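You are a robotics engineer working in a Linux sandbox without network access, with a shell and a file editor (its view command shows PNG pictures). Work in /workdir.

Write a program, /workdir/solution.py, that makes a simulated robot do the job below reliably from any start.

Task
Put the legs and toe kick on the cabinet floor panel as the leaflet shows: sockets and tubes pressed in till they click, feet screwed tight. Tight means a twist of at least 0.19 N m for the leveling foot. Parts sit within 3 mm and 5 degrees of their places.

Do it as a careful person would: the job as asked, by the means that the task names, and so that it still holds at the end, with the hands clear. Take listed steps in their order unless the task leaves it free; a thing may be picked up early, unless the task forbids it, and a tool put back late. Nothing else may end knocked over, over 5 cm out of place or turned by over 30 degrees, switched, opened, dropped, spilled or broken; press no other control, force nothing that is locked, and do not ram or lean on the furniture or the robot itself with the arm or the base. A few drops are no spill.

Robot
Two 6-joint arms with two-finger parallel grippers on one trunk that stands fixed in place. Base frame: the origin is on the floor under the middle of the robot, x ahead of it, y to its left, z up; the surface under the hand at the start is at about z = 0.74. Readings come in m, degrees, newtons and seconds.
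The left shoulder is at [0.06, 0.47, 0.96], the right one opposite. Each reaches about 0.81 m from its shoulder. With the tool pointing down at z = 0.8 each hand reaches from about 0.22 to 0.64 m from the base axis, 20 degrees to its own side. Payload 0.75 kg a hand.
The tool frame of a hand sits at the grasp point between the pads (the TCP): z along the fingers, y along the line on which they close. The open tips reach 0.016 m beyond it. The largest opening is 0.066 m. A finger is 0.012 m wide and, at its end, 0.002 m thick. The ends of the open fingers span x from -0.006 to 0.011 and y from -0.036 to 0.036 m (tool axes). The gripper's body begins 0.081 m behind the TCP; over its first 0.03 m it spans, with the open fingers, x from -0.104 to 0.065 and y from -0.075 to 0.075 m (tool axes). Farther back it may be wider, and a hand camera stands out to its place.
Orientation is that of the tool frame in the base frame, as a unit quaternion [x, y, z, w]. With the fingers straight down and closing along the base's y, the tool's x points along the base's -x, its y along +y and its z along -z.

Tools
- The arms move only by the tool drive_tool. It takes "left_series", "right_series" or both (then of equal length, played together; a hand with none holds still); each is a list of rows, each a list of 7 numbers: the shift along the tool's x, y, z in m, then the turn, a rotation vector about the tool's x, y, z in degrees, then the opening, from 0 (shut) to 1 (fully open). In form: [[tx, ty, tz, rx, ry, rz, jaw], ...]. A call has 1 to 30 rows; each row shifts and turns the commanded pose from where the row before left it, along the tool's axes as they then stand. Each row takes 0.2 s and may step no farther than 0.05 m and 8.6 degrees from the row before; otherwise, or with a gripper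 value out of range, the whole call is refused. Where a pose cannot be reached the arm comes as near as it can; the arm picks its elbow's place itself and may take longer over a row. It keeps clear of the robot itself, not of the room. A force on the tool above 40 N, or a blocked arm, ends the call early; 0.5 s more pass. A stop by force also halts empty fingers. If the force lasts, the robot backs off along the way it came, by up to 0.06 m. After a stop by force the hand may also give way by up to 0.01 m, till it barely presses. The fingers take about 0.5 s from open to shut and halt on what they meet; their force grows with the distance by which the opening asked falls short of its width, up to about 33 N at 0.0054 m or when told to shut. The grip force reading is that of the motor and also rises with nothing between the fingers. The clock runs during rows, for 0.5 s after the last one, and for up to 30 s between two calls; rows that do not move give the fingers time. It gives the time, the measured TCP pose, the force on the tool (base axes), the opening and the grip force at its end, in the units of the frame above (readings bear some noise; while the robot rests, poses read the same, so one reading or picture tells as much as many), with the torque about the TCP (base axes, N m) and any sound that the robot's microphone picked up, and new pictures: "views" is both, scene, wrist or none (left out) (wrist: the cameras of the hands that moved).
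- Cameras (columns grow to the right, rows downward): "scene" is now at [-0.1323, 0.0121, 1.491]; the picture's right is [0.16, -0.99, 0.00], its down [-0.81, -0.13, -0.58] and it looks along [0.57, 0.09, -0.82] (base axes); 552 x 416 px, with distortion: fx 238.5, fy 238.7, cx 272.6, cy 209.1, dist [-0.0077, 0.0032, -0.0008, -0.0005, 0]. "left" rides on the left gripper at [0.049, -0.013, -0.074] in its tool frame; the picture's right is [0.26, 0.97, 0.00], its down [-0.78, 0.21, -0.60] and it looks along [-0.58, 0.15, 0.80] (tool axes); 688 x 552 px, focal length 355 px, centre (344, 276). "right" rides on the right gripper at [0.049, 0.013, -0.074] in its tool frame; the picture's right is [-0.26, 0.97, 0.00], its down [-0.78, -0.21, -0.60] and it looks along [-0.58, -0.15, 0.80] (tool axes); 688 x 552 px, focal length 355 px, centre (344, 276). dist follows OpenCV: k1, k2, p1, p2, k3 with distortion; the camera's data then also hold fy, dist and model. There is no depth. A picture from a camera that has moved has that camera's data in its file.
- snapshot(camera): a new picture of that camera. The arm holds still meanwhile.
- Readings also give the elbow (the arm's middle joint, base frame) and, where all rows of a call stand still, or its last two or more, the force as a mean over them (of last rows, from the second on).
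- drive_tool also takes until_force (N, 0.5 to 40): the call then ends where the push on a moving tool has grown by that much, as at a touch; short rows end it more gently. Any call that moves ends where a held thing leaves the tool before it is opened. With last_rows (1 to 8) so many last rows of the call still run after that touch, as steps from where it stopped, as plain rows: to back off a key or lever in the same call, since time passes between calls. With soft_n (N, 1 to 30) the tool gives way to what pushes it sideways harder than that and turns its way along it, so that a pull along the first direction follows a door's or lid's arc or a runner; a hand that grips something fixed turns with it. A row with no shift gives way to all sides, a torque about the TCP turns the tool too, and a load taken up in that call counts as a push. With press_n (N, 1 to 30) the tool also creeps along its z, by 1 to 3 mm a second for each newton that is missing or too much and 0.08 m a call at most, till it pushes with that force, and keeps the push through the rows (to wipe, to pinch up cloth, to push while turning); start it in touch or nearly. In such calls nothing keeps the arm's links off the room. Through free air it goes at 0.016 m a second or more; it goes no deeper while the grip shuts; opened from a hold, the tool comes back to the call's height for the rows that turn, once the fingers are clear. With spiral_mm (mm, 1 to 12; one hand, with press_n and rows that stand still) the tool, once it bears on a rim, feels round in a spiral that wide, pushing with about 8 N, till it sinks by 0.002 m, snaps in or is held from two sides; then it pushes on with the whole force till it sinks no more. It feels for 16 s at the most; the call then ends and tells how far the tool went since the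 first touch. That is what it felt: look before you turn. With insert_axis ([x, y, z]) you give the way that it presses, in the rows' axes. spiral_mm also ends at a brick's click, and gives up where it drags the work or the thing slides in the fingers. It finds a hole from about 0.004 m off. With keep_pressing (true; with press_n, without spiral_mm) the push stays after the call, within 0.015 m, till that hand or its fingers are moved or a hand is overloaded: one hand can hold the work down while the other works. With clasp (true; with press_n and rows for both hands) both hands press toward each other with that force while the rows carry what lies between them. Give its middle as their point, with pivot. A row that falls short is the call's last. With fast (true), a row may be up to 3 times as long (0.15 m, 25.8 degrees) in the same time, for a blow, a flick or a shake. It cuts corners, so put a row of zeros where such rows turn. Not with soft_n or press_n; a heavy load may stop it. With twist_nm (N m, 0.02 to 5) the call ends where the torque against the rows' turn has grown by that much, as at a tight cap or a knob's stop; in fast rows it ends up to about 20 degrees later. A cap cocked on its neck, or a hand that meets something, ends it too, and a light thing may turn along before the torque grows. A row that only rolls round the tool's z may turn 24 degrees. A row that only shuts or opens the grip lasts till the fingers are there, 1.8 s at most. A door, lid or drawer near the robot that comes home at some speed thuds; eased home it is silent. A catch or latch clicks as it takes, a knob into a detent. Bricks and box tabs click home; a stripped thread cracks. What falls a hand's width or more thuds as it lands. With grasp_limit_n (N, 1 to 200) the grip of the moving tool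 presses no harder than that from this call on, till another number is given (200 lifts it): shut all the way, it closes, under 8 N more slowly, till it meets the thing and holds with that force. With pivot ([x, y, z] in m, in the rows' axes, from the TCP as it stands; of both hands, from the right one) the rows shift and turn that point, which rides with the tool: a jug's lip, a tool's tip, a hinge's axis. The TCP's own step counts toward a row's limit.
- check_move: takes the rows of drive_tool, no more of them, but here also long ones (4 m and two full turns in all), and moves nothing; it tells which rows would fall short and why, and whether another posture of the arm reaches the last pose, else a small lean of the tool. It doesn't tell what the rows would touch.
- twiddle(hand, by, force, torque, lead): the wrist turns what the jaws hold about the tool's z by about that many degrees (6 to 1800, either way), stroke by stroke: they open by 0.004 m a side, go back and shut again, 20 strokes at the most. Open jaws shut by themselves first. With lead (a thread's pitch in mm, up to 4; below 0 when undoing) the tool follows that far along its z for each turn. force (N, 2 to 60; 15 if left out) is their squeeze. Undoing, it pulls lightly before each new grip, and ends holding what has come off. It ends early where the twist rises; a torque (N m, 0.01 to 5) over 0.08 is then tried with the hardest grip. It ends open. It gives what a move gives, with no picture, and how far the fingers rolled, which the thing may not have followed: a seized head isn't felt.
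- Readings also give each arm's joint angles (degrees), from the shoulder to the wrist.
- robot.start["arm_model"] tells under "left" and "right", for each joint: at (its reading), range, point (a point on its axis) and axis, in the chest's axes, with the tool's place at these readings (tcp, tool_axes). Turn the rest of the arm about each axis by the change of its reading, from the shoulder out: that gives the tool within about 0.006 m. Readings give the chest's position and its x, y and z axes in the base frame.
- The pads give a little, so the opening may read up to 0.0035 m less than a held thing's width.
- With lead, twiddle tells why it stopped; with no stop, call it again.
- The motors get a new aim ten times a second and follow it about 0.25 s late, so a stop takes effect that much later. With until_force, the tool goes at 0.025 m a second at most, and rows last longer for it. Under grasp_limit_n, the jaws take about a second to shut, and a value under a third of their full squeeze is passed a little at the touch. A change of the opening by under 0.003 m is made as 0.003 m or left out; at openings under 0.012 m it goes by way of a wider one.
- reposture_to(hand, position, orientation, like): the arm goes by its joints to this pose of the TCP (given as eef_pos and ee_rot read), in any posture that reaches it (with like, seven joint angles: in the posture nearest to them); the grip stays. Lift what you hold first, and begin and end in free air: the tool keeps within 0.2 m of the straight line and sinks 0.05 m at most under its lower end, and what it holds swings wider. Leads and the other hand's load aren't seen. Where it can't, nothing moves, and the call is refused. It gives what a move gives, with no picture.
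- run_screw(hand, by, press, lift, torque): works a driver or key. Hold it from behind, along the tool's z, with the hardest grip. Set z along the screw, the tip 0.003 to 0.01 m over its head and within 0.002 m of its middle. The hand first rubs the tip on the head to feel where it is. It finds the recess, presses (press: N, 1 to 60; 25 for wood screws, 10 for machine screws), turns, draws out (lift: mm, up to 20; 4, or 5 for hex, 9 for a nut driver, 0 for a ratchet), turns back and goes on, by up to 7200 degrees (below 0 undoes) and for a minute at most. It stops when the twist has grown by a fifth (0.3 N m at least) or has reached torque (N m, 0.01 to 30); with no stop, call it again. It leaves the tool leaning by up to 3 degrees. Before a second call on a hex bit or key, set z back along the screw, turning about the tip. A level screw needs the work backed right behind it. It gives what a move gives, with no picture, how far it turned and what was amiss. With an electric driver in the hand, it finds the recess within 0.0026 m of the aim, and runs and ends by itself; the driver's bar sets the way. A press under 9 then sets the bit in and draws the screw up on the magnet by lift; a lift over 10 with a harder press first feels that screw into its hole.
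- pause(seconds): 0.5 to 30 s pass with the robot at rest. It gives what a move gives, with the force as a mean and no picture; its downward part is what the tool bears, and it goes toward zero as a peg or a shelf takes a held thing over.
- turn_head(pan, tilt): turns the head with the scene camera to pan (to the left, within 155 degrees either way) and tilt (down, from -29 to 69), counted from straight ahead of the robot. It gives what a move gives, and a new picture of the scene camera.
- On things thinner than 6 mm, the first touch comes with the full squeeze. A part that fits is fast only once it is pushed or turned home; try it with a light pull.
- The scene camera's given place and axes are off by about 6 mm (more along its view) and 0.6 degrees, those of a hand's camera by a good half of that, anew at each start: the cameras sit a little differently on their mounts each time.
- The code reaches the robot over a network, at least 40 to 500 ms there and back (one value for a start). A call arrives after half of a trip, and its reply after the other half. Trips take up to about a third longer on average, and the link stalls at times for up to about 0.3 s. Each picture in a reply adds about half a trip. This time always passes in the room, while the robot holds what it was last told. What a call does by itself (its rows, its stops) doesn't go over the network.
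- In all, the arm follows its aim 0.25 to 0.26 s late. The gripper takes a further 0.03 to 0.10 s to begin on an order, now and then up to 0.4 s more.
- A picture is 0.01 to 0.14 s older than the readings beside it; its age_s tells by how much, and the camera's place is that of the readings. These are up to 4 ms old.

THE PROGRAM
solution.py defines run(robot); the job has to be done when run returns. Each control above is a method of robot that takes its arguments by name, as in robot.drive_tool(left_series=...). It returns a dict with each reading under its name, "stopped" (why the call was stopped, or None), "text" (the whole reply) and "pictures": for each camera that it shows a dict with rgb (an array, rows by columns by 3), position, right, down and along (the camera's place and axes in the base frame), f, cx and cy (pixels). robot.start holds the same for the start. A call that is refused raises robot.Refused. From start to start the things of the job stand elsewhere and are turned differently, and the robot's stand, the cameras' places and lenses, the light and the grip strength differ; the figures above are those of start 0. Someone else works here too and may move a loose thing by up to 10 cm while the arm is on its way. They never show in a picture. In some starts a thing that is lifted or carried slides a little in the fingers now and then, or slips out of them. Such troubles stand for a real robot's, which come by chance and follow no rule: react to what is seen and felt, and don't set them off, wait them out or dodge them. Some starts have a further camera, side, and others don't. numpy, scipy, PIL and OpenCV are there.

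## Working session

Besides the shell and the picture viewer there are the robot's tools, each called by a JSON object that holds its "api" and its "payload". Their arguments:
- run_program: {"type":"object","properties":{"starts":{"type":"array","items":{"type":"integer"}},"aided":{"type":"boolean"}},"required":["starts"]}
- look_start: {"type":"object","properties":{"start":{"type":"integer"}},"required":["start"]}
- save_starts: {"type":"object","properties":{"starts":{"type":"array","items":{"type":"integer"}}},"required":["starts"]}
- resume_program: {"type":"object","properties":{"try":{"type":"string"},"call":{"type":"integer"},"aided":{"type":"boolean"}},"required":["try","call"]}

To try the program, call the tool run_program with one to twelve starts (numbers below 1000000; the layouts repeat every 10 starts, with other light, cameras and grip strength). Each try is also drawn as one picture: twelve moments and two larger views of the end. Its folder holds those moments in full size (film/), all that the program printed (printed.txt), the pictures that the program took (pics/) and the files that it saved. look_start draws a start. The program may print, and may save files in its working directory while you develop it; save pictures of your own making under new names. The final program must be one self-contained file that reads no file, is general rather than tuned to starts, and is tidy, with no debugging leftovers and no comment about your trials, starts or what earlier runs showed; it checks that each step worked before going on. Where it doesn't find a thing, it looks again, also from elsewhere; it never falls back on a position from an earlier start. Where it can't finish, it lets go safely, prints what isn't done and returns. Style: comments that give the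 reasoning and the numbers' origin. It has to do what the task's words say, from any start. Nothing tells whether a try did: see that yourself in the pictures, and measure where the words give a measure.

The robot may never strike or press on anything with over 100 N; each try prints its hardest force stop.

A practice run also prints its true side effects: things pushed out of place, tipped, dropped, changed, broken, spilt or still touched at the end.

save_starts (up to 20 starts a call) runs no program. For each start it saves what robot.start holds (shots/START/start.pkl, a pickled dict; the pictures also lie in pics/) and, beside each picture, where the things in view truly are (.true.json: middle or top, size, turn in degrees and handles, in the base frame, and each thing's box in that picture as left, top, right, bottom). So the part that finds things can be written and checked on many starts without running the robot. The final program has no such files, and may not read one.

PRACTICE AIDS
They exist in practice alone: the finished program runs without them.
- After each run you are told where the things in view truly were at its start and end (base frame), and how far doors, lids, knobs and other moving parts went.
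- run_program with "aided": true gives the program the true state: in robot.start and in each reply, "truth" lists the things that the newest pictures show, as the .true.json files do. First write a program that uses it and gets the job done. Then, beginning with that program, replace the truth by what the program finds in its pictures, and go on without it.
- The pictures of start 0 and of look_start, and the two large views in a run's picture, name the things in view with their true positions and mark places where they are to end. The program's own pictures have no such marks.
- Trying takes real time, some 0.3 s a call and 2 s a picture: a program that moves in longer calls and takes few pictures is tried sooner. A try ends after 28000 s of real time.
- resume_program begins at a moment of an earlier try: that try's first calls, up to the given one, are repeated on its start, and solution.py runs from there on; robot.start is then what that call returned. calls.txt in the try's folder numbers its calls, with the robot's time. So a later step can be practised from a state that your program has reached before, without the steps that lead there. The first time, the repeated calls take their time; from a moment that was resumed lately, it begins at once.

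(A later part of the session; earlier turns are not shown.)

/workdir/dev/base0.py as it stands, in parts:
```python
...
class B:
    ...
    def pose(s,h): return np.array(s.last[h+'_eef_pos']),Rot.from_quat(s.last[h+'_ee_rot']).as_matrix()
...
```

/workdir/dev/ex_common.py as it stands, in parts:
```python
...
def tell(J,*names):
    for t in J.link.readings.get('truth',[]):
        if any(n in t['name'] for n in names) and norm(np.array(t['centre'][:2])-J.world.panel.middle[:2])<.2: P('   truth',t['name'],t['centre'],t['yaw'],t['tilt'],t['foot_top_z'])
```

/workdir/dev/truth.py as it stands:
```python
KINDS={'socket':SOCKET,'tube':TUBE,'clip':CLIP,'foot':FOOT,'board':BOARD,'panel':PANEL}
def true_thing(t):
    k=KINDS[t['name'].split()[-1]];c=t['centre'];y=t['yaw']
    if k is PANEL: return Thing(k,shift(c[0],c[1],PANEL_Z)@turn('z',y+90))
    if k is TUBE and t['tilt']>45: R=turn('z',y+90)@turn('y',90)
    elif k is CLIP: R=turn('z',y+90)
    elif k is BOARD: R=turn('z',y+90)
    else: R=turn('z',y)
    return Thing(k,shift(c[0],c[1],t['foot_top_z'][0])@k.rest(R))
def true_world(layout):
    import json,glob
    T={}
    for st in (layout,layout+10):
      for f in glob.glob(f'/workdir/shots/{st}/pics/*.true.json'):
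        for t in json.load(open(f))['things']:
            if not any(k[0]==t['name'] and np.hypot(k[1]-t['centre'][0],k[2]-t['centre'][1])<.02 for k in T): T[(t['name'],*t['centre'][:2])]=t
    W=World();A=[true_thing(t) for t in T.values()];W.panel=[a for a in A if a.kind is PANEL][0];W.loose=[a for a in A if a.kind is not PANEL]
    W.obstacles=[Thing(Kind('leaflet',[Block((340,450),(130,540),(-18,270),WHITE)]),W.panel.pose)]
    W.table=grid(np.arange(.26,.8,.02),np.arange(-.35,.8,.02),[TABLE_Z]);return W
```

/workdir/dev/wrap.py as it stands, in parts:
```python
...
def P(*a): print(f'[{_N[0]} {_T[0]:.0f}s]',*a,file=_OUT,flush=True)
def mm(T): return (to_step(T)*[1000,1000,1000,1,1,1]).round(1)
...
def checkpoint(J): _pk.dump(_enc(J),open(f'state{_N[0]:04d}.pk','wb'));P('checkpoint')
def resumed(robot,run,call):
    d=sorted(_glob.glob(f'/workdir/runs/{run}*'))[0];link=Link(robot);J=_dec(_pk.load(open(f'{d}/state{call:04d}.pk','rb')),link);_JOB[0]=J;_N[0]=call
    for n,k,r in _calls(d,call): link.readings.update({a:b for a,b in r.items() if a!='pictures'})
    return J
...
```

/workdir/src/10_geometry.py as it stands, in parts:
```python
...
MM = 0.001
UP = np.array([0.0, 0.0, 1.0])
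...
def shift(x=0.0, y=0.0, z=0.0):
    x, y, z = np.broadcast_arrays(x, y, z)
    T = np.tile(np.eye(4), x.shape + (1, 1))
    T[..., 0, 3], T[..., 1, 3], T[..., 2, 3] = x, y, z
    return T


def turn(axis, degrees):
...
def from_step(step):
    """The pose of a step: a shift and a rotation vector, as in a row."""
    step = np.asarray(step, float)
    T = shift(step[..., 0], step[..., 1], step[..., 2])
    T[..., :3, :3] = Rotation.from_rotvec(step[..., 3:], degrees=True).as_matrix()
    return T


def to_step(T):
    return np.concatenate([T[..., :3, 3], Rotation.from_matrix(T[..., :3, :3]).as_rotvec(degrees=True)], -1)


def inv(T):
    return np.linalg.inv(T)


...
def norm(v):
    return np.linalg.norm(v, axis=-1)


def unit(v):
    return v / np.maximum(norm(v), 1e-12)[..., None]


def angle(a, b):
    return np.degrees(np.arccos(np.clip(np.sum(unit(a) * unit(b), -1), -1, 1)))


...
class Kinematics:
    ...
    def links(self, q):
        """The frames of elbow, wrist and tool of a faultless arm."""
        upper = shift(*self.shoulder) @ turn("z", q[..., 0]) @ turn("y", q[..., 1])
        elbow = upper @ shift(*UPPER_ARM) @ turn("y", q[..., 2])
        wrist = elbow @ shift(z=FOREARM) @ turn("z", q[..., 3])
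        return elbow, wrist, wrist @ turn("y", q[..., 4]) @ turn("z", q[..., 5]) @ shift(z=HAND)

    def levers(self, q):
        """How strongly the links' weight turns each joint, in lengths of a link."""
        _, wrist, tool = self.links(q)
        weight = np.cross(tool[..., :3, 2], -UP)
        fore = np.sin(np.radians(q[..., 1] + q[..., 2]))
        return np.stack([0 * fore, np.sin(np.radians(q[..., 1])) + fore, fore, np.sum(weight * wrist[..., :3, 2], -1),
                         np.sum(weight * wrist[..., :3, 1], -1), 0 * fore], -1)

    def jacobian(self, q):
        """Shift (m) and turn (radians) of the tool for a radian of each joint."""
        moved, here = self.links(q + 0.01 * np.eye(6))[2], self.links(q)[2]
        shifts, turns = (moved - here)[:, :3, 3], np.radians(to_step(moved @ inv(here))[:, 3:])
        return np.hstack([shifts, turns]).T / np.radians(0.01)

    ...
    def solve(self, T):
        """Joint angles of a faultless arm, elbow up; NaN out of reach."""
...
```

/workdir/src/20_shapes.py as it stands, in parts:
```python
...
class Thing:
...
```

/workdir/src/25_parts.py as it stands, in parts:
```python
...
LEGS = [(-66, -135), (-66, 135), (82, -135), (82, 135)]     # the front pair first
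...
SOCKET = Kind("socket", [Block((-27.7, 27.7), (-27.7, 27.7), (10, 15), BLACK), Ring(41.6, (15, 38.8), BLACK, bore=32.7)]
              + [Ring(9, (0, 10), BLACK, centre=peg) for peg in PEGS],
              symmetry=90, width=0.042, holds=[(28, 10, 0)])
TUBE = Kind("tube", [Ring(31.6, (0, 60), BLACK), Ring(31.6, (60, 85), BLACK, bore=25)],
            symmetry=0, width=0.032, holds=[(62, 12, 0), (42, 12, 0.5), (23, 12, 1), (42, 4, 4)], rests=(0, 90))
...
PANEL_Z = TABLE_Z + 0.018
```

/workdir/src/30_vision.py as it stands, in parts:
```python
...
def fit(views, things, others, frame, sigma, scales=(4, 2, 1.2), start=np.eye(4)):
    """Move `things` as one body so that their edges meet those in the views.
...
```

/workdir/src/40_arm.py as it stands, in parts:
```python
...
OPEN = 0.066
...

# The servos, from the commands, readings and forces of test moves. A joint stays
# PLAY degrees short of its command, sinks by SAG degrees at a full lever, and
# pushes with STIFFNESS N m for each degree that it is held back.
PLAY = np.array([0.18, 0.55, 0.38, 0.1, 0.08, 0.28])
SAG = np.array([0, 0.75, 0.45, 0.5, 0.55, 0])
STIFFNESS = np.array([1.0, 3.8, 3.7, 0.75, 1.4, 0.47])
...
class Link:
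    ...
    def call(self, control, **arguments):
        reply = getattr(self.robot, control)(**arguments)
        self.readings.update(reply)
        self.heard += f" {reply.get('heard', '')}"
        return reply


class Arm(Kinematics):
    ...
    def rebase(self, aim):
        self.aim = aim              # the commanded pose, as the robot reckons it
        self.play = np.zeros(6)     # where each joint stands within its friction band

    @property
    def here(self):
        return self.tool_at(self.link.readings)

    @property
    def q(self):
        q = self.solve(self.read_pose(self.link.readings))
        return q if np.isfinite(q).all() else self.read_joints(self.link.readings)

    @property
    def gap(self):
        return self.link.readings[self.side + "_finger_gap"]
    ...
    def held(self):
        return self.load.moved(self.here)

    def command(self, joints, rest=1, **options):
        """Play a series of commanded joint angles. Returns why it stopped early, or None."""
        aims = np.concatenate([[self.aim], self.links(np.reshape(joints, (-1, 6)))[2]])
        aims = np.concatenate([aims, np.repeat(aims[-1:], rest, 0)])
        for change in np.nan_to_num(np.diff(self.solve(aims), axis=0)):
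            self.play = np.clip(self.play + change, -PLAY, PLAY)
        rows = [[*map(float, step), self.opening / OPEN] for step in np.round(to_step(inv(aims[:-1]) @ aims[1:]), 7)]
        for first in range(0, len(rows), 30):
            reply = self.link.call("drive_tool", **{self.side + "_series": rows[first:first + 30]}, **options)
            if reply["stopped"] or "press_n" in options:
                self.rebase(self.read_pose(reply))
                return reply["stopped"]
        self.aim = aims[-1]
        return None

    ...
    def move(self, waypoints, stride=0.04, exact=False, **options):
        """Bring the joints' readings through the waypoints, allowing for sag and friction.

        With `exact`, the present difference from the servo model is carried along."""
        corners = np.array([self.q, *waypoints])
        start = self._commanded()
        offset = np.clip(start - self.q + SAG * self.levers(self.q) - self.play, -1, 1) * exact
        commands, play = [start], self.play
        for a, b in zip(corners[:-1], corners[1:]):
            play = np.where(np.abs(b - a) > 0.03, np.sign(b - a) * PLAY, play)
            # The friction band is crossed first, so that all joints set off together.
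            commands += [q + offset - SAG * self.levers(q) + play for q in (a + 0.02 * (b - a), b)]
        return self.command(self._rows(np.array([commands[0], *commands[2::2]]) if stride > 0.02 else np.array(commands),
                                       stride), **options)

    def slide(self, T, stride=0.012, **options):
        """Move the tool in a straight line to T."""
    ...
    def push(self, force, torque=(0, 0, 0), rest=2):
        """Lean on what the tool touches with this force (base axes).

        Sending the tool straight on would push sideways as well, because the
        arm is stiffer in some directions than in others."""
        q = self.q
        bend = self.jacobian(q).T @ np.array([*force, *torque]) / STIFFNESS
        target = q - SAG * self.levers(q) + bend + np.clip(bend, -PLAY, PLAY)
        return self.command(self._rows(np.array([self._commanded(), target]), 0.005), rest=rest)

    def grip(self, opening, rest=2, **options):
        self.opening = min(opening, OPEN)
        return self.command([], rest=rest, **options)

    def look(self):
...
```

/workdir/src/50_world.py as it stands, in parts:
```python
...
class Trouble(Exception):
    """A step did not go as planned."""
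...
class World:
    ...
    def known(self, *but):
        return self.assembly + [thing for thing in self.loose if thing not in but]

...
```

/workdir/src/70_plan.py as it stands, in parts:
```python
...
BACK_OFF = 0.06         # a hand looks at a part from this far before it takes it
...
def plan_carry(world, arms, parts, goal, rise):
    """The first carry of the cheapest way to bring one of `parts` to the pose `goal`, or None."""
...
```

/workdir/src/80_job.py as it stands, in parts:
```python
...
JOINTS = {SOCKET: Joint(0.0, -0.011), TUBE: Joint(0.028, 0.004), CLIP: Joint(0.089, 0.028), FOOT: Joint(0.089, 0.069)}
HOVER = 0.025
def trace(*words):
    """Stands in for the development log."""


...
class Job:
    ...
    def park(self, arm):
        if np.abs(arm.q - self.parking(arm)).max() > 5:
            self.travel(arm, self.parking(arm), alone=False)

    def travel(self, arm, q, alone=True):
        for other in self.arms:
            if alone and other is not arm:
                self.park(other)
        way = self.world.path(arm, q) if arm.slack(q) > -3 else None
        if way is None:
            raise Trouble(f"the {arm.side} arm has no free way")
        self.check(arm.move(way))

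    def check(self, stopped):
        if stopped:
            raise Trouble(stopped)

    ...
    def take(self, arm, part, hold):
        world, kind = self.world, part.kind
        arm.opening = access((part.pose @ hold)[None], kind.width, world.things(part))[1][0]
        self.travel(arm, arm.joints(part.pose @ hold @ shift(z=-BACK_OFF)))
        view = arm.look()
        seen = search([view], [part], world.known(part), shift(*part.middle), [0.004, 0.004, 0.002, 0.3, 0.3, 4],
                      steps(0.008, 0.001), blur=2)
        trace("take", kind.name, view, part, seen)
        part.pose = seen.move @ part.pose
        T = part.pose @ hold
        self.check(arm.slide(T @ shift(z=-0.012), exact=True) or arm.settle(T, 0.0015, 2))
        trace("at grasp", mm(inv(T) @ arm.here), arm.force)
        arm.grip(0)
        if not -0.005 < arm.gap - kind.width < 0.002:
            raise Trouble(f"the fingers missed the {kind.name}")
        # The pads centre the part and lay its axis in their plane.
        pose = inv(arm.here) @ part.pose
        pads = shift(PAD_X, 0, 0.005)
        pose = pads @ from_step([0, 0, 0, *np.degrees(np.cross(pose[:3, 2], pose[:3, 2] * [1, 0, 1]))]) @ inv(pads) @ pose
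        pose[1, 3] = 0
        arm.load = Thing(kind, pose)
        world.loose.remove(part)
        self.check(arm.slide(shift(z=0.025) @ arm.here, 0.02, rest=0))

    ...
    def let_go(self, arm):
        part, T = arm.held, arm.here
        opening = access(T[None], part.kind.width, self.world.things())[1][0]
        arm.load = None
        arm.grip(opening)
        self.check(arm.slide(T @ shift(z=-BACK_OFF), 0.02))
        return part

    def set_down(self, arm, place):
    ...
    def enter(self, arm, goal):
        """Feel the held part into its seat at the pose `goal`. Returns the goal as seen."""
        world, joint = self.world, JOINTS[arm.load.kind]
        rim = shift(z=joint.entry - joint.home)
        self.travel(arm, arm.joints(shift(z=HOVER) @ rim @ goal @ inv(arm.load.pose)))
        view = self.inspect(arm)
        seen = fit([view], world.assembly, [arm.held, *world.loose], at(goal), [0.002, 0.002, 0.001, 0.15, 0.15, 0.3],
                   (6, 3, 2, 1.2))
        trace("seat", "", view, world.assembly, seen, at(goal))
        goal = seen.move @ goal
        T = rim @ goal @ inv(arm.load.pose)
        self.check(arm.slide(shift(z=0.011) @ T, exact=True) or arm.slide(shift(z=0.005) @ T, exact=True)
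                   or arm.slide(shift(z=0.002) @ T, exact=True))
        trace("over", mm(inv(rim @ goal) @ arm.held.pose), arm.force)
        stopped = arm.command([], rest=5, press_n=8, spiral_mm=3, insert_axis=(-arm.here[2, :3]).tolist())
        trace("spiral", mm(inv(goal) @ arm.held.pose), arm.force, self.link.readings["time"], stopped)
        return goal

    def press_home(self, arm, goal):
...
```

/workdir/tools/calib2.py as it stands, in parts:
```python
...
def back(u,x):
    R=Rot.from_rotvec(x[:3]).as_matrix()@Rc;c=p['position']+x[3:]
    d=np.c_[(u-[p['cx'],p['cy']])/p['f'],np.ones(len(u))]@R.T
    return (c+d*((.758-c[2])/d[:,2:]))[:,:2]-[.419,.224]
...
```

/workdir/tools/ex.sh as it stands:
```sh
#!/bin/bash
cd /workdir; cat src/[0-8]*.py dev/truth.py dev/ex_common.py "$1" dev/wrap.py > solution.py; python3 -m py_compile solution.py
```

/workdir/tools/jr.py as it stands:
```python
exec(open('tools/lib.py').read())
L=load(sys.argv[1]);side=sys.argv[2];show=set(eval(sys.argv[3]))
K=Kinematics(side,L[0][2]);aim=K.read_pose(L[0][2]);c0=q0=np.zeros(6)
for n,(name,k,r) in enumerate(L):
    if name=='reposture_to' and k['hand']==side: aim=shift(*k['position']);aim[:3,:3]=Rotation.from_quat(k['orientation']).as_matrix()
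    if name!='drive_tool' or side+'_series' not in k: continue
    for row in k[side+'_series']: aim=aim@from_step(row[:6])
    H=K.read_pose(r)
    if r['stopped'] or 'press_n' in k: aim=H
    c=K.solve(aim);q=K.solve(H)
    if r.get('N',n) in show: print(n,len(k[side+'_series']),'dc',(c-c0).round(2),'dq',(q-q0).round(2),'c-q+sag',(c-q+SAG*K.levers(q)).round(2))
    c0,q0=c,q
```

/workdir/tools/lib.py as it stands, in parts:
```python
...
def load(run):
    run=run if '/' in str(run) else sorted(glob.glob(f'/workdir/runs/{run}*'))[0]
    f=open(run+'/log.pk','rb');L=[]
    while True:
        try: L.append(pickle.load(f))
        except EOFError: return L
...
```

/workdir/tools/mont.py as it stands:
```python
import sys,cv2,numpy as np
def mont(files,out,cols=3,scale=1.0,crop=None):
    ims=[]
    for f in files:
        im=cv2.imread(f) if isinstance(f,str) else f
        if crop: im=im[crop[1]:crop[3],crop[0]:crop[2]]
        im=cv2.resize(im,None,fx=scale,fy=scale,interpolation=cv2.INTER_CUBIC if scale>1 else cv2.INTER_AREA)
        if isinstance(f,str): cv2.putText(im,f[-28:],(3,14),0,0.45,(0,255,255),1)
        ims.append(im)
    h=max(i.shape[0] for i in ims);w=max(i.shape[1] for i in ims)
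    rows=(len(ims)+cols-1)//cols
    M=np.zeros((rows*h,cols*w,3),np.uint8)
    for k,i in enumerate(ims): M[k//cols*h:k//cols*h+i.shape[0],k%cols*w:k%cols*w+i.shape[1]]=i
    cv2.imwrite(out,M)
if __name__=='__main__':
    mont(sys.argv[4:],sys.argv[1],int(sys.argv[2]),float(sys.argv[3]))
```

```bash
cd /workdir; python3 - <<'E'
exec(open('tools/lib.py').read())
L=load('008')
for n,(name,k,r) in enumerate(L):
    if r['N'] in (46,52,69,89): print(r['N'],name,{a:b for a,b in k.items() if 'series' not in a},'\n',r['text'][:900],'\n')
print(L[69][2].keys())
E
python3 tools/jr.py 008 left "list(range(34,46))+list(range(46,62))+list(range(66,82))"
```

```text
46 drive_tool {'press_n': 8, 'spiral_mm': 3, 'insert_axis': [0.16558495540422513, -0.0051475977839489945, 0.9861820951431003]} 
 time: 122.3
left_eef_pos: [0.5064, 0.0778, 0.7917]
left_ee_rot: [0.384, 0.917, -0.037, 0.097]
left_ft_force: [-2.5, 4.2, 9.1]
left_mean force: [0.25, -0.11, 8.68]
left_wrist_torque: [-0.14, 0.13, -0.08]
left_finger_gap: 0.0403
left_grasp_force: 32.5
left_joint angles: [41.1, 52.3, 0.0, 59.0, 0.6, 56.8, -4.7]
left_elbow: [0.266, 0.29, 1.096]
right_eef_pos: [0.2049, -0.6803, 1.113]
right_ee_rot: [0.46, 0.884, -0.04, 0.077]
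right_ft_force: [-0.2, -1.2, 0.4]
right_mean force: [0.49, -0.57, 0.05]
right_wrist_torque: [-0.01, -0.06, -0.01]
right_finger_gap: 0.0659
right_grasp_force: 0.0
right_joint angles: [-55.5, -25.4, 0.0, 105.2, 0.1, 90.2, -0.5]
right_elbow: [0.0181, -0.408, 1.257]
left joints allow a turn about the tool's z of: [170.0, -180.0]
the left tool went since the first touch: [0.0028, -0.001, -0.0002]
chest position: [-0.0002, -0.0002, 0.9601]
chest axes: [[1.0, 0.0, 0.0001], [0.0 

52 drive_tool {} 
 time: 132.8
left_eef_pos: [0.5065, 0.0775, 0.7917]
left_ee_rot: [0.388, 0.915, -0.04, 0.101]
left_ft_force: [1.4, -1.4, -0.4]
left_wrist_torque: [0.1, 0.02, 0.04]
left_finger_gap: 0.0403
left_grasp_force: 32.0
left_joint angles: [41.1, 51.9, 0.0, 60.0, 1.0, 55.7, -5.4]
left_elbow: [0.2659, 0.291, 1.098]
right_eef_pos: [0.2047, -0.6799, 1.1131]
right_ee_rot: [0.46, 0.884, -0.04, 0.077]
right_ft_force: [-0.5, -0.9, -0.3]
right_wrist_torque: [-0.02, 0.01, 0.0]
right_finger_gap: 0.0659
right_grasp_force: 0.0
right_joint angles: [-55.5, -25.4, 0.0, 105.2, 0.1, 90.2, -0.5]
right_elbow: [0.0181, -0.408, 1.257]
left joints allow a turn about the tool's z of: [170.0, -180.0]
chest position: [-0.0001, -0.0002, 0.9601]
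chest axes: [[1.0, 0.0, 0.0], [0.0, 1.0, 0.0], [0.0, 0.0, 1.0]]
head pan, tilt: [9.3, 45.5]
stops so far: 1, the hardest at 42 N
stopped in row 3 (left hand): the force on the tool p 

69 drive_tool {'press_n': 8, 'spiral_mm': 3, 'insert_axis': [-0.012828617477749407, 0.015630574089011, 0.9997955349606525]} 
 time: 176.9
left_eef_pos: [0.5088, 0.3568, 0.7832]
left_ee_rot: [0.018, 1.0, -0.006, -0.002]
left_ft_force: [1.9, -0.4, 10.8]
left_mean force: [-3.09, 1.02, 9.33]
left_wrist_torque: [0.14, 0.27, -0.52]
left_finger_gap: 0.0387
left_grasp_force: 32.9
left_joint angles: [13.9, 36.3, 0.0, 91.3, 0.9, 52.5, 11.2]
left_elbow: [0.2789, 0.416, 1.1661]
right_eef_pos: [0.2045, -0.6797, 1.1133]
right_ee_rot: [0.46, 0.884, -0.041, 0.078]
right_ft_force: [0.9, -0.7, -0.5]
right_mean force: [0.1, -0.15, -0.01]
right_wrist_torque: [-0.02, 0.03, -0.01]
right_finger_gap: 0.0659
right_grasp_force: 0.0
right_joint angles: [-55.5, -25.4, 0.0, 105.2, 0.1, 90.3, -0.5]
right_elbow: [0.0169, -0.4079, 1.2558]
left joints allow a turn about the tool's z of: [180.0, -160.0]
the left tool went since the first touch: [-0.0001, -0.0002, -0.0048]
chest position: [-0.0003, -0.0003, 0.9601]
chest axes: [[1.0, 0.0, 0.0003 

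89 drive_tool {'press_n': 8, 'spiral_mm': 3, 'insert_axis': [-0.0031285223492242124, -0.003854803977036729, 0.9999876763411681]} 
 time: 221.9
left_eef_pos: [0.3449, 0.0953, 0.7843]
left_ee_rot: [0.404, 0.915, -0.004, 0.007]
left_ft_force: [1.7, -2.2, 2.3]
left_mean force: [1.21, -0.4, 8.65]
left_wrist_torque: [0.26, -0.06, 0.04]
left_finger_gap: 0.0394
left_grasp_force: 32.6
left_joint angles: [52.8, 36.9, 0.0, 90.0, 0.0, 52.2, 5.1]
left_elbow: [0.198, 0.2889, 1.1639]
right_eef_pos: [0.2045, -0.6797, 1.1134]
right_ee_rot: [0.46, 0.884, -0.041, 0.078]
right_ft_force: [-0.1, -0.2, 0.3]
right_mean force: [0.09, -0.07, 0.08]
right_wrist_torque: [0.01, 0.01, 0.01]
right_finger_gap: 0.0659
right_grasp_force: 0.1
right_joint angles: [-55.5, -25.5, 0.0, 105.2, 0.1, 90.3, -0.5]
right_elbow: [0.0169, -0.4079, 1.2558]
left joints allow a turn about the tool's z of: [180.0, -170.0]
the left tool went since the first touch: [-0.002, 0.0034, -0.0065]
chest position: [-0.0001, -0.0002, 0.9601]
chest axes: [[1.0, 0.0, 0.0], [0.0,  

dict_keys(['stopped', 'text', 'time', 'left_eef_pos', 'left_ee_rot', 'left_ft_force', 'left_mean force', 'left_wrist_torque', 'left_finger_gap', 'left_grasp_force', 'left_joint angles', 'left_elbow', 'right_eef_pos', 'right_ee_rot', 'right_ft_force', 'right_mean force', 'right_wrist_torque', 'right_finger_gap', 'right_grasp_force', 'right_joint angles', 'right_elbow', "left joints allow a turn about the tool's z of", 'the left tool went since the first touch', 'chest position', 'chest axes', 'head pan, tilt', 'stops so far', 'truth', 'pictures', 'N'])
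34 12 dc [ 35.78  60.85 -46.45  17.57  10.86 -34.72] dq [ 36.86  61.24 -45.97  15.59  10.42 -31.83] c-q+sag [ 0.06  0.69 -0.65  0.19  0.11 -0.42]
36 9 dc [ 0.68  6.99 -0.19  1.25 -7.02 -1.29] dq [ 0.38  7.31 -0.47  1.74 -6.64 -1.76] c-q+sag [ 0.36  0.4  -0.39 -0.29 -0.27  0.04]
37 3 dc [ 0.43  1.57 -0.12 -0.02 -1.6   0.69] dq [ 0.64  1.19  0.08 -0.36 -1.73  0.75] c-q+sag [ 0.15  0.78 -0.6   0.06 -0.14 -0.02]
38 3 dc [-0.54  0.28  0.01  0.34 -0.25 -1.09] dq [-0.06  0.23 -0.16  0.14 -0.15 -0.44] c-q+sag [-0.34  0.83 -0.43  0.26 -0.23 -0.67]
39 2 dc [0. 0. 0. 0. 0. 0.] dq [-0.15  0.13 -0.09  0.51 -0.03 -0.69] c-q+sag [-0.19  0.7  -0.34 -0.25 -0.21  0.02]
40 3 dc [ 0.01 -4.57 -0.42 -0.71  3.91  1.33] dq [-0.04 -2.94 -0.43 -1.28  3.94  1.64] c-q+sag [-0.14 -0.94 -0.31  0.32 -0.24 -0.29]
41 14 dc [-42.31  22.75 -46.44 -11.02  21.98  49.64] dq [-42.36  21.11 -45.45 -10.75  21.65  49.14] c-q+sag [-0.09  1.09 -1.21  0.11  0.13  0.21]
43 4 dc [-0.19  2.33 -1.38  1.12 -0.48 -1.14] dq [-0.04  2.42 -1.32  1.39 -0.61 -1.13] c-q+sag [-0.24  1.02 -1.27 -0.18  0.26  0.19]
44 3 dc [-0.18  0.36  1.08 -0.58 -0.64  0.89] dq [-0.17  0.76  0.02 -0.49 -0.3   0.77] c-q+sag [-0.25  0.62 -0.21 -0.27 -0.09  0.32]
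45 3 dc [ 0.01 -1.32  0.57  0.02 -0.92 -0.93] dq [-0.    0.07 -0.13 -0.31 -0.51 -0.22] c-q+sag [-0.24 -0.77  0.5   0.07 -0.49 -0.39]
46 5 dc [ 0.28  2.64 -0.26  0.12 -2.24 -0.99] dq [ 0.04  0.58 -0.18  0.19 -2.82 -1.39] c-q+sag [0.   1.29 0.42 0.   0.11 0.  ]
47 6 dc [0.   0.82 0.83 0.04 0.26 0.  ] dq [ 0.03 -0.16  0.36 -0.1  -0.44  0.45] c-q+sag [-0.03  2.27  0.89  0.15  0.82 -0.45]
48 5 dc [ 0.03  0.78  0.88 -0.06 -0.26  0.45] dq [ 0.04 -0.08  0.23 -0.1  -0.29  0.09] c-q+sag [-0.04  3.13  1.54  0.18  0.85 -0.09]
49 5 dc [ 0.04  0.86  0.75 -0.06 -0.1   0.09] dq [-0.01 -0.08  0.17  0.04 -0.2  -0.03] c-q+sag [0.01 4.07 2.12 0.08 0.95 0.03]
50 5 dc [-0.01  0.86  0.69  0.07 -0.01 -0.03] dq [ 0.01 -0.    0.01 -0.02 -0.01  0.17] c-q+sag [-0.01  4.93  2.8   0.18  0.95 -0.17]
51 5 dc [0.01 0.78 0.44 0.01 0.14 0.17] dq [ 0.    0.01  0.   -0.   -0.01  0.  ] c-q+sag [-0.    5.7   3.24  0.19  1.1  -0.  ]
52 4 dc [ 0.   -4.42 -2.86 -0.31 -0.97  0.06] dq [ 0.   -0.01 -0.04 -0.13  0.01  0.06] c-q+sag [0.   1.29 0.42 0.01 0.12 0.  ]
53 6 dc [ 0.   -1.29 -0.42 -0.01 -0.12  0.  ] dq [ 0.03 -0.05 -0.31 -0.12  0.32 -0.02] c-q+sag [-0.03  0.05  0.31  0.12 -0.31  0.02]
54 2 dc [0. 0. 0. 0. 0. 0.] dq [-0.05 -0.13  0.01  0.38 -0.5  -0.07] c-q+sag [ 0.02  0.18  0.3  -0.26  0.19  0.1 ]
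55 7 dc [ 0.29 -8.29  3.13 -0.13  5.04  0.22] dq [ 0.05 -8.86  3.65  0.07  4.27  0.12] c-q+sag [ 0.26  0.7  -0.21 -0.46  0.97  0.2 ]
57 13 dc [ 40.63 -32.65  60.82   1.16 -14.87   5.56] dq [ 40.93 -32.69  60.13  -0.54 -14.57   6.7 ] c-q+sag [-0.04  0.18  0.38  1.24  0.55 -0.93]
59 9 dc [-0.78  9.1   1.74  1.44 -8.21 -3.03] dq [-0.69  7.94  1.99  0.82 -8.28 -2.27] c-q+sag [-0.12  1.35  0.06  1.86  0.6  -1.7 ]
60 3 dc [ 0.72  2.04 -0.85 -0.17 -2.18  0.29] dq [ 0.49  2.31 -0.43 -0.19 -1.76  0.19] c-q+sag [ 0.11  1.08 -0.38  1.89  0.19 -1.6 ]
61 3 dc [-0.56 -1.31  0.98  0.21 -0.24 -0.27] dq [-0.14 -0.29  0.57  0.09 -0.97  0.13] c-q+sag [-0.31  0.06  0.04  2.01  0.92 -2.  ]
66 4 dc [ 0.57  3.01 -1.19  0.03  0.08  1.47] dq [ 0.29  2.99 -1.15  0.05  0.05  1.19] c-q+sag [ 0.01  1.87 -1.04  0.97  0.83 -0.57]
67 3 dc [-0.45  0.66  0.87  0.02 -0.96 -0.84] dq [-0.15  0.97 -0.06  0.14 -0.42 -0.91] c-q+sag [-0.29  1.56 -0.12  0.85  0.28 -0.5 ]
68 3 dc [ 0.44  0.33  0.24 -0.39 -0.8   1.16] dq [ 0.1   0.28  0.01 -0.65 -0.52  1.06] c-q+sag [ 0.04  1.61  0.12  1.11 -0.   -0.4 ]
69 5 dc [-0.04  0.66  0.78 -0.68 -2.41 -0.51] dq [ 0.    1.24  0.54  0.43 -2.4  -0.91] c-q+sag [ 0.    1.04  0.36  0.   -0.    0.  ]
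70 5 dc [ 0.    0.73  0.66  0.05 -0.    0.  ] dq [ 0.02 -0.21  0.46 -0.05 -0.61 -0.06] c-q+sag [-0.02  1.98  0.56  0.11  0.61  0.06]
71 4 dc [ 0.02  0.52  0.85 -0.02 -0.59 -0.06] dq [ 0.01  0.01  0.35 -0.09 -0.61  0.07] c-q+sag [-0.01  2.49  1.05  0.17  0.63 -0.07]
72 5 dc [ 0.01  0.74  0.74 -0.04 -0.57  0.07] dq [-0.01 -0.03  0.37  0.12 -0.79 -0.19] c-q+sag [0.01 3.25 1.42 0.01 0.86 0.19]
73 10 dc [-0.01 -3.25 -1.42 -0.01 -0.86 -0.19] dq [-0.   -0.17  0.29 -0.08 -0.37  0.05] c-q+sag [ 0.    0.17 -0.29  0.08  0.37 -0.05]
74 2 dc [0. 0. 0. 0. 0. 0.] dq [ 0.26 -0.09  0.06 -0.25 -0.13 -0.61] c-q+sag [-0.26  0.26 -0.35  0.34  0.51  0.56]
75 7 dc [-0.1  -7.36 -1.68  0.16  7.96  0.28] dq [ 0.02 -6.88 -0.96  0.15  7.72 -0.43] c-q+sag [-0.37 -0.24 -1.04  0.34  0.75  1.27]
77 12 dc [ 48.97 -10.7   20.91   1.    -8.03  18.36] dq [ 49.63 -11.23  21.41   0.41  -8.45  19.5 ] c-q+sag [-1.04  0.08 -1.58  0.93  1.15  0.13]
79 8 dc [-1.13  7.65  1.36  0.59 -7.37 -0.65] dq [-1.19  6.58  1.6   0.3  -7.8  -0.51] c-q+sag [-0.97  1.16 -1.86  1.21  1.58 -0.01]
80 3 dc [ 0.52  1.75 -0.67  0.27 -1.77  0.92] dq [ 0.04  1.56 -0.11  0.46 -1.32  0.75] c-q+sag [-0.49  1.36 -2.44  1.02  1.12  0.16]
81 3 dc [ 0.11  0.17  0.06 -0.02  0.07 -0.96] dq [ 0.31 -0.   -0.06 -0.23 -0.01 -0.09] c-q+sag [-0.69  1.53 -2.33  1.24  1.19 -0.71]
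```

```bash
cd /workdir; cat tools/play.py; echo ------; cat tools/fric.py | head -40; ls runs/003_start1 runs/005_start4 | head -30
```

```text
exec(open('tools/lib.py').read())
def seqs(run):
  if run.startswith('003'):
    L0=pickle.load(open(f'runs/{run}/log.pkl','rb'));L=[('s',{},L0[0])]+[('drive_tool',r['args'],r) for r in L0[1:]]
    if 'arm_model' not in L0[0] or not L0[0].get('pictures'): L[0][2].update({k:v for k,v in pickle.load(open(f'shots/{run[9:]}/start.pkl','rb')).items() if k in('arm_model','pictures','chest position')})
  else: L=load(run)
  for side in('left','right'):
    K=Kinematics(side,L[0][2]);aim=a0=K.read_pose(L[0][2]);S=[]
    for name,k,r in L[1:]:
        if name!='drive_tool' or side+'_series' not in k: continue
        path=[]
        for row in k[side+'_series']: aim=aim@from_step(row[:6]);path.append(aim)
        if r.get('stopped') or 'press_n' in k: break
        S.append((np.array(path),K.solve(K.read_pose(r))))
    if len(S)>12: yield side,K,a0,S
for run in sys.argv[1:]:
  for side,K,a0,S in seqs(run):
    P=np.concatenate([s[0] for s in S]);ends=np.cumsum([len(s[0]) for s in S])-1;Q=np.array([s[1] for s in S])
    e,w,t=K.links(Q);wt=np.cross(t[:,:3,2],-UP);fore=np.sin(np.radians(Q[:,1]+Q[:,2]))
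    G=np.c_[0*fore,np.sin(np.radians(Q[:,1]+11))+fore,fore,(wt*w[:,:3,2]).sum(1),(wt*w[:,:3,1]).sum(1),0*fore]
    def res(x):
        C=np.nan_to_num(K.solve(a0@from_step(x[:6]*[.001,.001,.001,1,1,1])@inv(a0)@P));D=np.abs(x[6:12]);p=np.zeros(6);o=[]
        for a,b in zip(np.r_[C[:1],C[:-1]],C): p=np.clip(p+b-a,-D,D);o.append(p)
        return np.clip(wrap(C[ends]-Q)-np.array(o)[ends]-G*x[12:18]-x[18:],-3,3)
    x=least_squares(lambda x:np.r_[res(x).ravel(),.01*x[:18],.3*x[18:]],np.r_[np.zeros(6),[.2,.6,.3,.2,.2,.2],np.zeros(12)],loss='soft_l1',f_scale=.1).x
    print(run,side[0],len(S),'E',x[:6].round(1),'d',x[6:12].round(2),'g',x[13:17].round(2),'b',x[18:].round(2),'mad',np.median(np.abs(res(x)),0).round(2))
------
exec(open('tools/calib4.py').read().split('for (s,h),V')[0])
for s in(1,5,7):
  L=pickle.load(open(f'runs/003_start{s}/log.pkl','rb'))
  for h in SIDE:
    p=np.array(L[0][h+'_eef_pos']);R=Rot.from_quat(L[0][h+'_ee_rot']).as_matrix();E=[];Dr=[];G=[]
    for r in L[1:]:
        rows=r['args'].get(h+'_series')
        if not rows: continue
        q0=ik(h,p,R)
        for w in rows: p=p+R@w[:3];R=R@Rot.from_rotvec(w[3:6],degrees=True).as_matrix()
        q=ik(h,p,R)
        if not r.get('pictures'): continue
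        E.append(qread(r,h)-q);Dr.append(q-q0);G.append(grav(h,q))
    E,Dr,G=map(np.array,(E,Dr,G));o=[]
    for j in range(6):
        m=np.abs(Dr[:,j])>4;A=np.c_[np.ones(m.sum()),-np.sign(Dr[m,j]),G[m,j]];x=np.linalg.lstsq(A,E[m,j],rcond=None)[0]
        o.append('%.2f b%.2f g%.2f s%.2f |'%(*x,(A@x-E[m,j]).std()))
    print(s,h[0],*o)
runs/003_start1:
calls.txt
film
film.png
log.pkl
pics
printed.txt
solution.py

runs/005_start4:
calls.txt
film
film.png
log.pk
out.txt
pics
printed.txt
shots.pk
solution.py
```

```bash
cd /workdir; sed -e 's/D=np.abs(x\[6:12\]);p=np.zeros(6);o=\[\]/D=np.abs(x[6:12])+x[18:24]*np.abs(np.nan_to_num(K.levers(C)));p=np.zeros(6);o=[]/' -e 's/for a,b in zip(np.r_\[C\[:1\],C\[:-1\]\],C): p=np.clip(p+b-a,-D,D)/for a,b,d in zip(np.r_[C[:1],C[:-1]],C,D): p=np.clip(p+b-a,-d,d)/' -e 's/-G\*x\[12:18\]-x\[18:\]/+K.levers(Q)*x[12:18]/' -e "s/'b',x/'dl',x/" tools/play.py > tools/play2.py; time python3 tools/play2.py 003_start1 003_start5 003_start7 005 008
```

```text
003_start1 l 27 E [-0.6 -0.8 -8.   1.  -0.8  0. ] d [ 0.22  0.21  0.42 -0.15 -0.09  0.35] g [ 0.64  0.58 -0.04  0.56] dl [-0.    0.26 -0.02  0.38 -0.22  0.  ] mad [0.09 0.05 0.12 0.1  0.11 0.09]
003_start1 r 25 E [ 0.1  0.3 -8.4 -1.  -0.9 -0. ] d [ 0.26  0.15  0.31 -0.16 -0.04  0.2 ] g [0.88 0.64 0.57 0.17] dl [-0.    0.43  0.13 -0.27  0.02  0.  ] mad [0.13 0.06 0.18 0.14 0.15 0.11]
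003_start5 l 26 E [-0.3 -0.2 -6.7  0.9 -0.5 -0. ] d [0.14 0.   0.4  0.08 0.   0.33] g [0.55 0.36 0.01 0.61] dl [-0.    0.46  0.03 -0.08 -0.01  0.  ] mad [0.09 0.09 0.14 0.07 0.13 0.15]
003_start5 r 25 E [-0.5  0.9 -3.7 -0.3 -0.6 -0. ] d [0.17 0.   0.29 0.   0.08 0.31] g [0.52 0.37 0.18 0.41] dl [ 0.    0.47  0.07 -0.    0.02  0.  ] mad [0.08 0.15 0.13 0.18 0.13 0.17]
003_start7 l 27 E [ -1.5  -1.8 -11.5   1.3  -1.2   0.1] d [0.23 0.02 0.25 0.26 0.17 0.31] g [0.91 0.96 1.15 0.88] dl [ 0.    0.53  0.29 -0.6  -0.25  0.  ] mad [0.1  0.1  0.14 0.16 0.15 0.24]
003_start7 r 25 E [ 0.1  0.3 -7.8 -1.1 -0.9 -0.1] d [0.26 0.42 0.41 0.07 0.14 0.25] g [0.78 0.63 0.98 0.59] dl [ 0.    0.14 -0.01 -0.12 -0.16  0.  ] mad [0.22 0.22 0.25 0.14 0.18 0.22]
005 l 66 E [ 0.9 -0.7 -8.2  1.2 -0.6  0.1] d [0.16 0.2  0.   0.15 0.02 0.31] g [0.73 0.62 0.38 0.41] dl [0.   0.32 0.39 0.08 0.29 0.  ] mad [0.13 0.25 0.22 0.16 0.14 0.22]
005 r 56 E [  0.7   0.6 -10.2  -1.   -1.1   0.3] d [0.16 0.   0.06 0.11 0.18 0.28] g [0.98 0.36 0.06 0.5 ] dl [-0.    0.47  0.25  0.63 -0.47  0.  ] mad [0.15 0.2  0.37 0.15 0.17 0.12]
008 l 17 E [-0.1  0.1  0.   0.1 -0.1  0.7] d [ 0.    0.    0.   -0.04  0.   -3.35] g [  0.     0.   -64.13   0.  ] dl [0. 0. 0. 0. 0. 0.] mad [3.   3.   3.   0.79 3.   3.  ]
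real	2m22.873s
user	2m27.086s
sys	0m0.321s
```

```bash
cd /workdir; python3 - <<'E'
import re
p='src/40_arm.py';s=open(p).read()
s=s.replace('''# The servos, from the commands, readings and forces of test moves. A joint stays
# PLAY degrees short of its command, sinks by SAG degrees at a full lever, and
# pushes with STIFFNESS N m for each degree that it is held back.
PLAY = np.array([0.18, 0.55, 0.38, 0.1, 0.08, 0.28])
''','''# The servos, fitted to their commands, readings and forces. Friction keeps a joint
# PLAY degrees short of its command, and LOADED_PLAY more at a full lever, where it
# also sinks by SAG. It pushes with STIFFNESS N m for each degree that it is held back.
PLAY = np.array([0.17, 0.1, 0.22, 0.1, 0.08, 0.25])
LOADED_PLAY = np.array([0, 0.4, 0.2, 0, 0.05, 0])
''')
s=s.replace('''        self.play = np.zeros(6)     # where each joint stands within its friction band
''','''        self.play = np.zeros(6)     # where each joint stands within its friction band
        self.checks = 0             # free moves that have confirmed the aim since

    def band(self, q):
        return PLAY + LOADED_PLAY * np.abs(self.levers(q))

    def confirm_aim(self):
        """After a stop or a press the robot's aim is known only roughly; in free air the readings tell it."""
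        self.checks += 1
        q = self.q
        told = self.links(q - SAG * self.levers(q) + self.play)[2]
        self.aim = self.aim @ from_step(to_step(inv(self.aim) @ told) * max(1 / self.checks, 0.25))
''')
s=s.replace('''        for change in np.nan_to_num(np.diff(self.solve(aims), axis=0)):
            self.play = np.clip(self.play + change, -PLAY, PLAY)
''','''        commanded = self.solve(aims)
        for change, band in zip(np.nan_to_num(np.diff(commanded, axis=0)), np.nan_to_num(self.band(commanded[1:]))):
            self.play = np.clip(self.play + change, -band, band)
''')
s=s.replace('''        offset = np.clip(start - self.q + SAG * self.levers(self.q) - self.play, -1, 1) * exact
''','''        offset = (start - self.q + SAG * self.levers(self.q) - self.play) * exact
''')
s=s.replace('''            play = np.where(np.abs(b - a) > 0.03, np.sign(b - a) * PLAY, play)
''','''            play = np.where(np.abs(b - a) > [0.04, 0.04, 0.06, 0.15, 0.1, 0.3], np.sign(b - a) * self.band(b), play)
''')
s=s.replace('''        target = q - SAG * self.levers(q) + bend + np.clip(bend, -PLAY, PLAY)
''','''        target = q - SAG * self.levers(q) + bend + np.clip(bend, -self.band(q), self.band(q))
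''')
s=s.replace('''    def grip(self''','''    def yield_of(self, force):
        """The way in which the tool has to be sent to push along `force`, in its own axes."""
        shifts = self.jacobian(self.q)[:3]
        return unit(shifts @ (shifts.T @ force / STIFFNESS)) @ self.here[:3, :3]

    def grip(self''')
open(p,'w').write(s)
p='src/80_job.py';s=open(p).read()
s=s.replace('''        self.check(arm.move(way))
''','''        self.check(arm.move(way))
        arm.confirm_aim()
''')
s=s.replace('''        self.check(arm.slide(T @ shift(z=-BACK_OFF), 0.02))
''','''        self.check(arm.slide(T @ shift(z=-BACK_OFF), 0.02))
        arm.confirm_aim()
''')
s=s.replace('''        part.pose = seen.move @ part.pose
''','''        if seen.share < 0.25:
            raise Trouble(f"the {kind.name} is not where it was")
        part.pose = seen.move @ part.pose
''')
a=s.index('        stopped = arm.command([], rest=5, press_n');b=s.index('        return goal\n')
s=s[:a]+'''        arm.push(-5 * UP)
        trace("touch", mm(inv(rim @ goal) @ arm.held.pose), arm.force)
        if arm.held.pose[2, 3] > (rim @ goal)[2, 3] - 0.0035:
            stopped = arm.command([], rest=5, press_n=8, spiral_mm=3, insert_axis=arm.yield_of(-UP).tolist())
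            trace("spiral", mm(inv(rim @ goal) @ arm.held.pose), arm.force, angle(arm.here[:3, :3] @ arm.yield_of(-UP), -UP), stopped)
        if arm.held.pose[2, 3] > (rim @ goal)[2, 3] - 0.0035:
            arm.push(0 * UP)
            arm.slide(shift(z=HOVER) @ arm.here)
            return None
'''+s[b:]
open(p,'w').write(s)
E
cat >> dev/ex_common.py <<'E'
def refind(J,kind):
    r=J.link.call('snapshot',camera='scene');W=J.world
    for t in r['truth']:
        if kind.name==t['name'].split()[-1]:
            th=true_thing(t)
            if all(norm(th.middle-o.middle)>.012 for o in W.known()): P('refound',t['centre'],t['yaw']);return th
def do(J,kind,leg,after=None,only=None):
    W=J.world;J.kind=kind;j=JOINTS[kind]
    for k in range(5):
        checkpoint(J);goal=W.panel.pose@shift(*np.array(LEGS[leg])*MM,j.home)
        c=plan_carry(W,J.arms,[p for p in W.loose if p.kind is kind],goal,j.entry-j.home+HOVER);A=c.arm
        P('==',kind.name,leg,A.side,'cost %.1f'%c.cost,c.final,'tilts',angle((c.part.pose@c.hold)[:3,2],-UP).round(),angle((c.place@c.hold)[:3,2],-UP).round())
        try: J.take(A,c.part,c.hold)
        except Trouble as e:
            P(e);W.loose.remove(c.part);A.grip(OPEN);A.slide(shift(z=.03)@A.here);J.park(A);th=refind(J,kind);W.loose.append(th or c.part);continue
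        if not c.final: J.set_down(A,c.place);continue
        for i in range(3):
            goal=J.enter(A,c.place)
            if goal is not None: break
        else: raise Trouble('no entry')
        if after: after(J,A,goal)
        else: J.press_home(A,goal)
        if A.load: J.let_go(A)
        th=Thing(kind,goal);v=A.look();f=fit([v],[th],W.known(),goal,[.002,.002,.004,1,1,3],(8,4,2,1.2));trace('after','',v,th,f,goal)
        W.fitted.append(Thing(kind,inv(W.panel.pose)@c.place));tell(J,kind.name,'panel');break
E
cat > dev/ex5.py <<'E'
def run(robot):
    J=resumed(robot,'008',118);W=J.world
    for A in J.arms: A.checks=0
    s=W.fitted.pop(0);W.loose.append(Thing(SOCKET,shift(.504,.078,PANEL_Z)@turn('z',91)))
    do(J,SOCKET,2)
    for leg in (2,3): do(J,TUBE,leg)
    checkpoint(J)
E
tools/ex.sh dev/ex5.py
```

```text
(no output)
```

{"api": "resume_program", "payload": {"try": "008_start4", "call": 118, "aided": true}}

```text
start 4: the program ran to its end; ended at 475 s after 76 calls; force stops 4, the hardest at 42 N; side effects: none; picture: runs/009_start4/film.png
truly, at the start (base frame, m): cabinet floor panel middle [0.419, 0.224, 0.749], turned -91.0 degrees; toe kick clip middle [0.584, 0.487, 0.757], turned 70.0 degrees; toe kick clip middle [0.476, 0.654, 0.757], turned -71.0 degrees; toe kick board middle [0.659, 0.174, 0.789], turned 88.0 degrees; leg socket middle [0.294, 0.499, 0.759], turned 173.0 degrees; leg tube middle [0.317, -0.077, 0.755], turned 1.0 degrees; leveling foot middle [0.438, -0.028, 0.757], turned 90.0 degrees; leg socket middle [0.385, 0.468, 0.759], turned 170.0 degrees; leg tube middle [0.567, -0.157, 0.755], turned 52.0 degrees; leveling foot middle [0.375, -0.191, 0.757], turned -173.0 degrees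; leg socket middle [0.492, 0.5, 0.759], turned 173.0 degrees; leg tube middle [0.398, -0.106, 0.755], turned 71.0 degrees; leveling foot middle [0.574, -0.244, 0.757], turned -3.0 degrees; leg socket middle [0.367, 0.686, 0.759], turned 164.0 degrees; leg tube middle [0.391, -0.293, 0.755], turned -84.0 degrees; leveling foot middle [0.673, -0.181, 0.757], turned 78.0 degrees
truly, at the end (base frame, m): cabinet floor panel middle [0.409, 0.232, 0.749], turned -92.0 degrees; toe kick clip middle [0.584, 0.487, 0.757], turned 70.0 degrees; toe kick clip middle [0.476, 0.654, 0.757], turned -71.0 degrees; toe kick board middle [0.659, 0.174, 0.789], turned 88.0 degrees; leg socket middle [0.347, 0.369, 0.767], turned 178.0 degrees; leg tube middle [0.44, 0.076, 0.789], turned 81.0 degrees; leveling foot middle [0.438, -0.028, 0.757], turned 90.0 degrees; leg socket middle [0.495, 0.364, 0.766], turned 178.0 degrees; leg tube middle [0.567, -0.157, 0.755], turned 52.0 degrees; leveling foot middle [0.375, -0.191, 0.757], turned -173.0 degrees; leg socket middle [0.487, 0.095, 0.766], turned 88.0 degrees; leg tube middle [0.495, 0.364, 0.805], turned 133.0 degrees; leveling foot middle [0.574, -0.244, 0.757], turned -3.0 degrees; leg socket middle [0.339, 0.099, 0.767], turned 88.0 degrees; leg tube middle [0.391, -0.293, 0.755], turned -84.0 degrees; leveling foot middle [0.673, -0.181, 0.757], turned 78.0 degrees
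```

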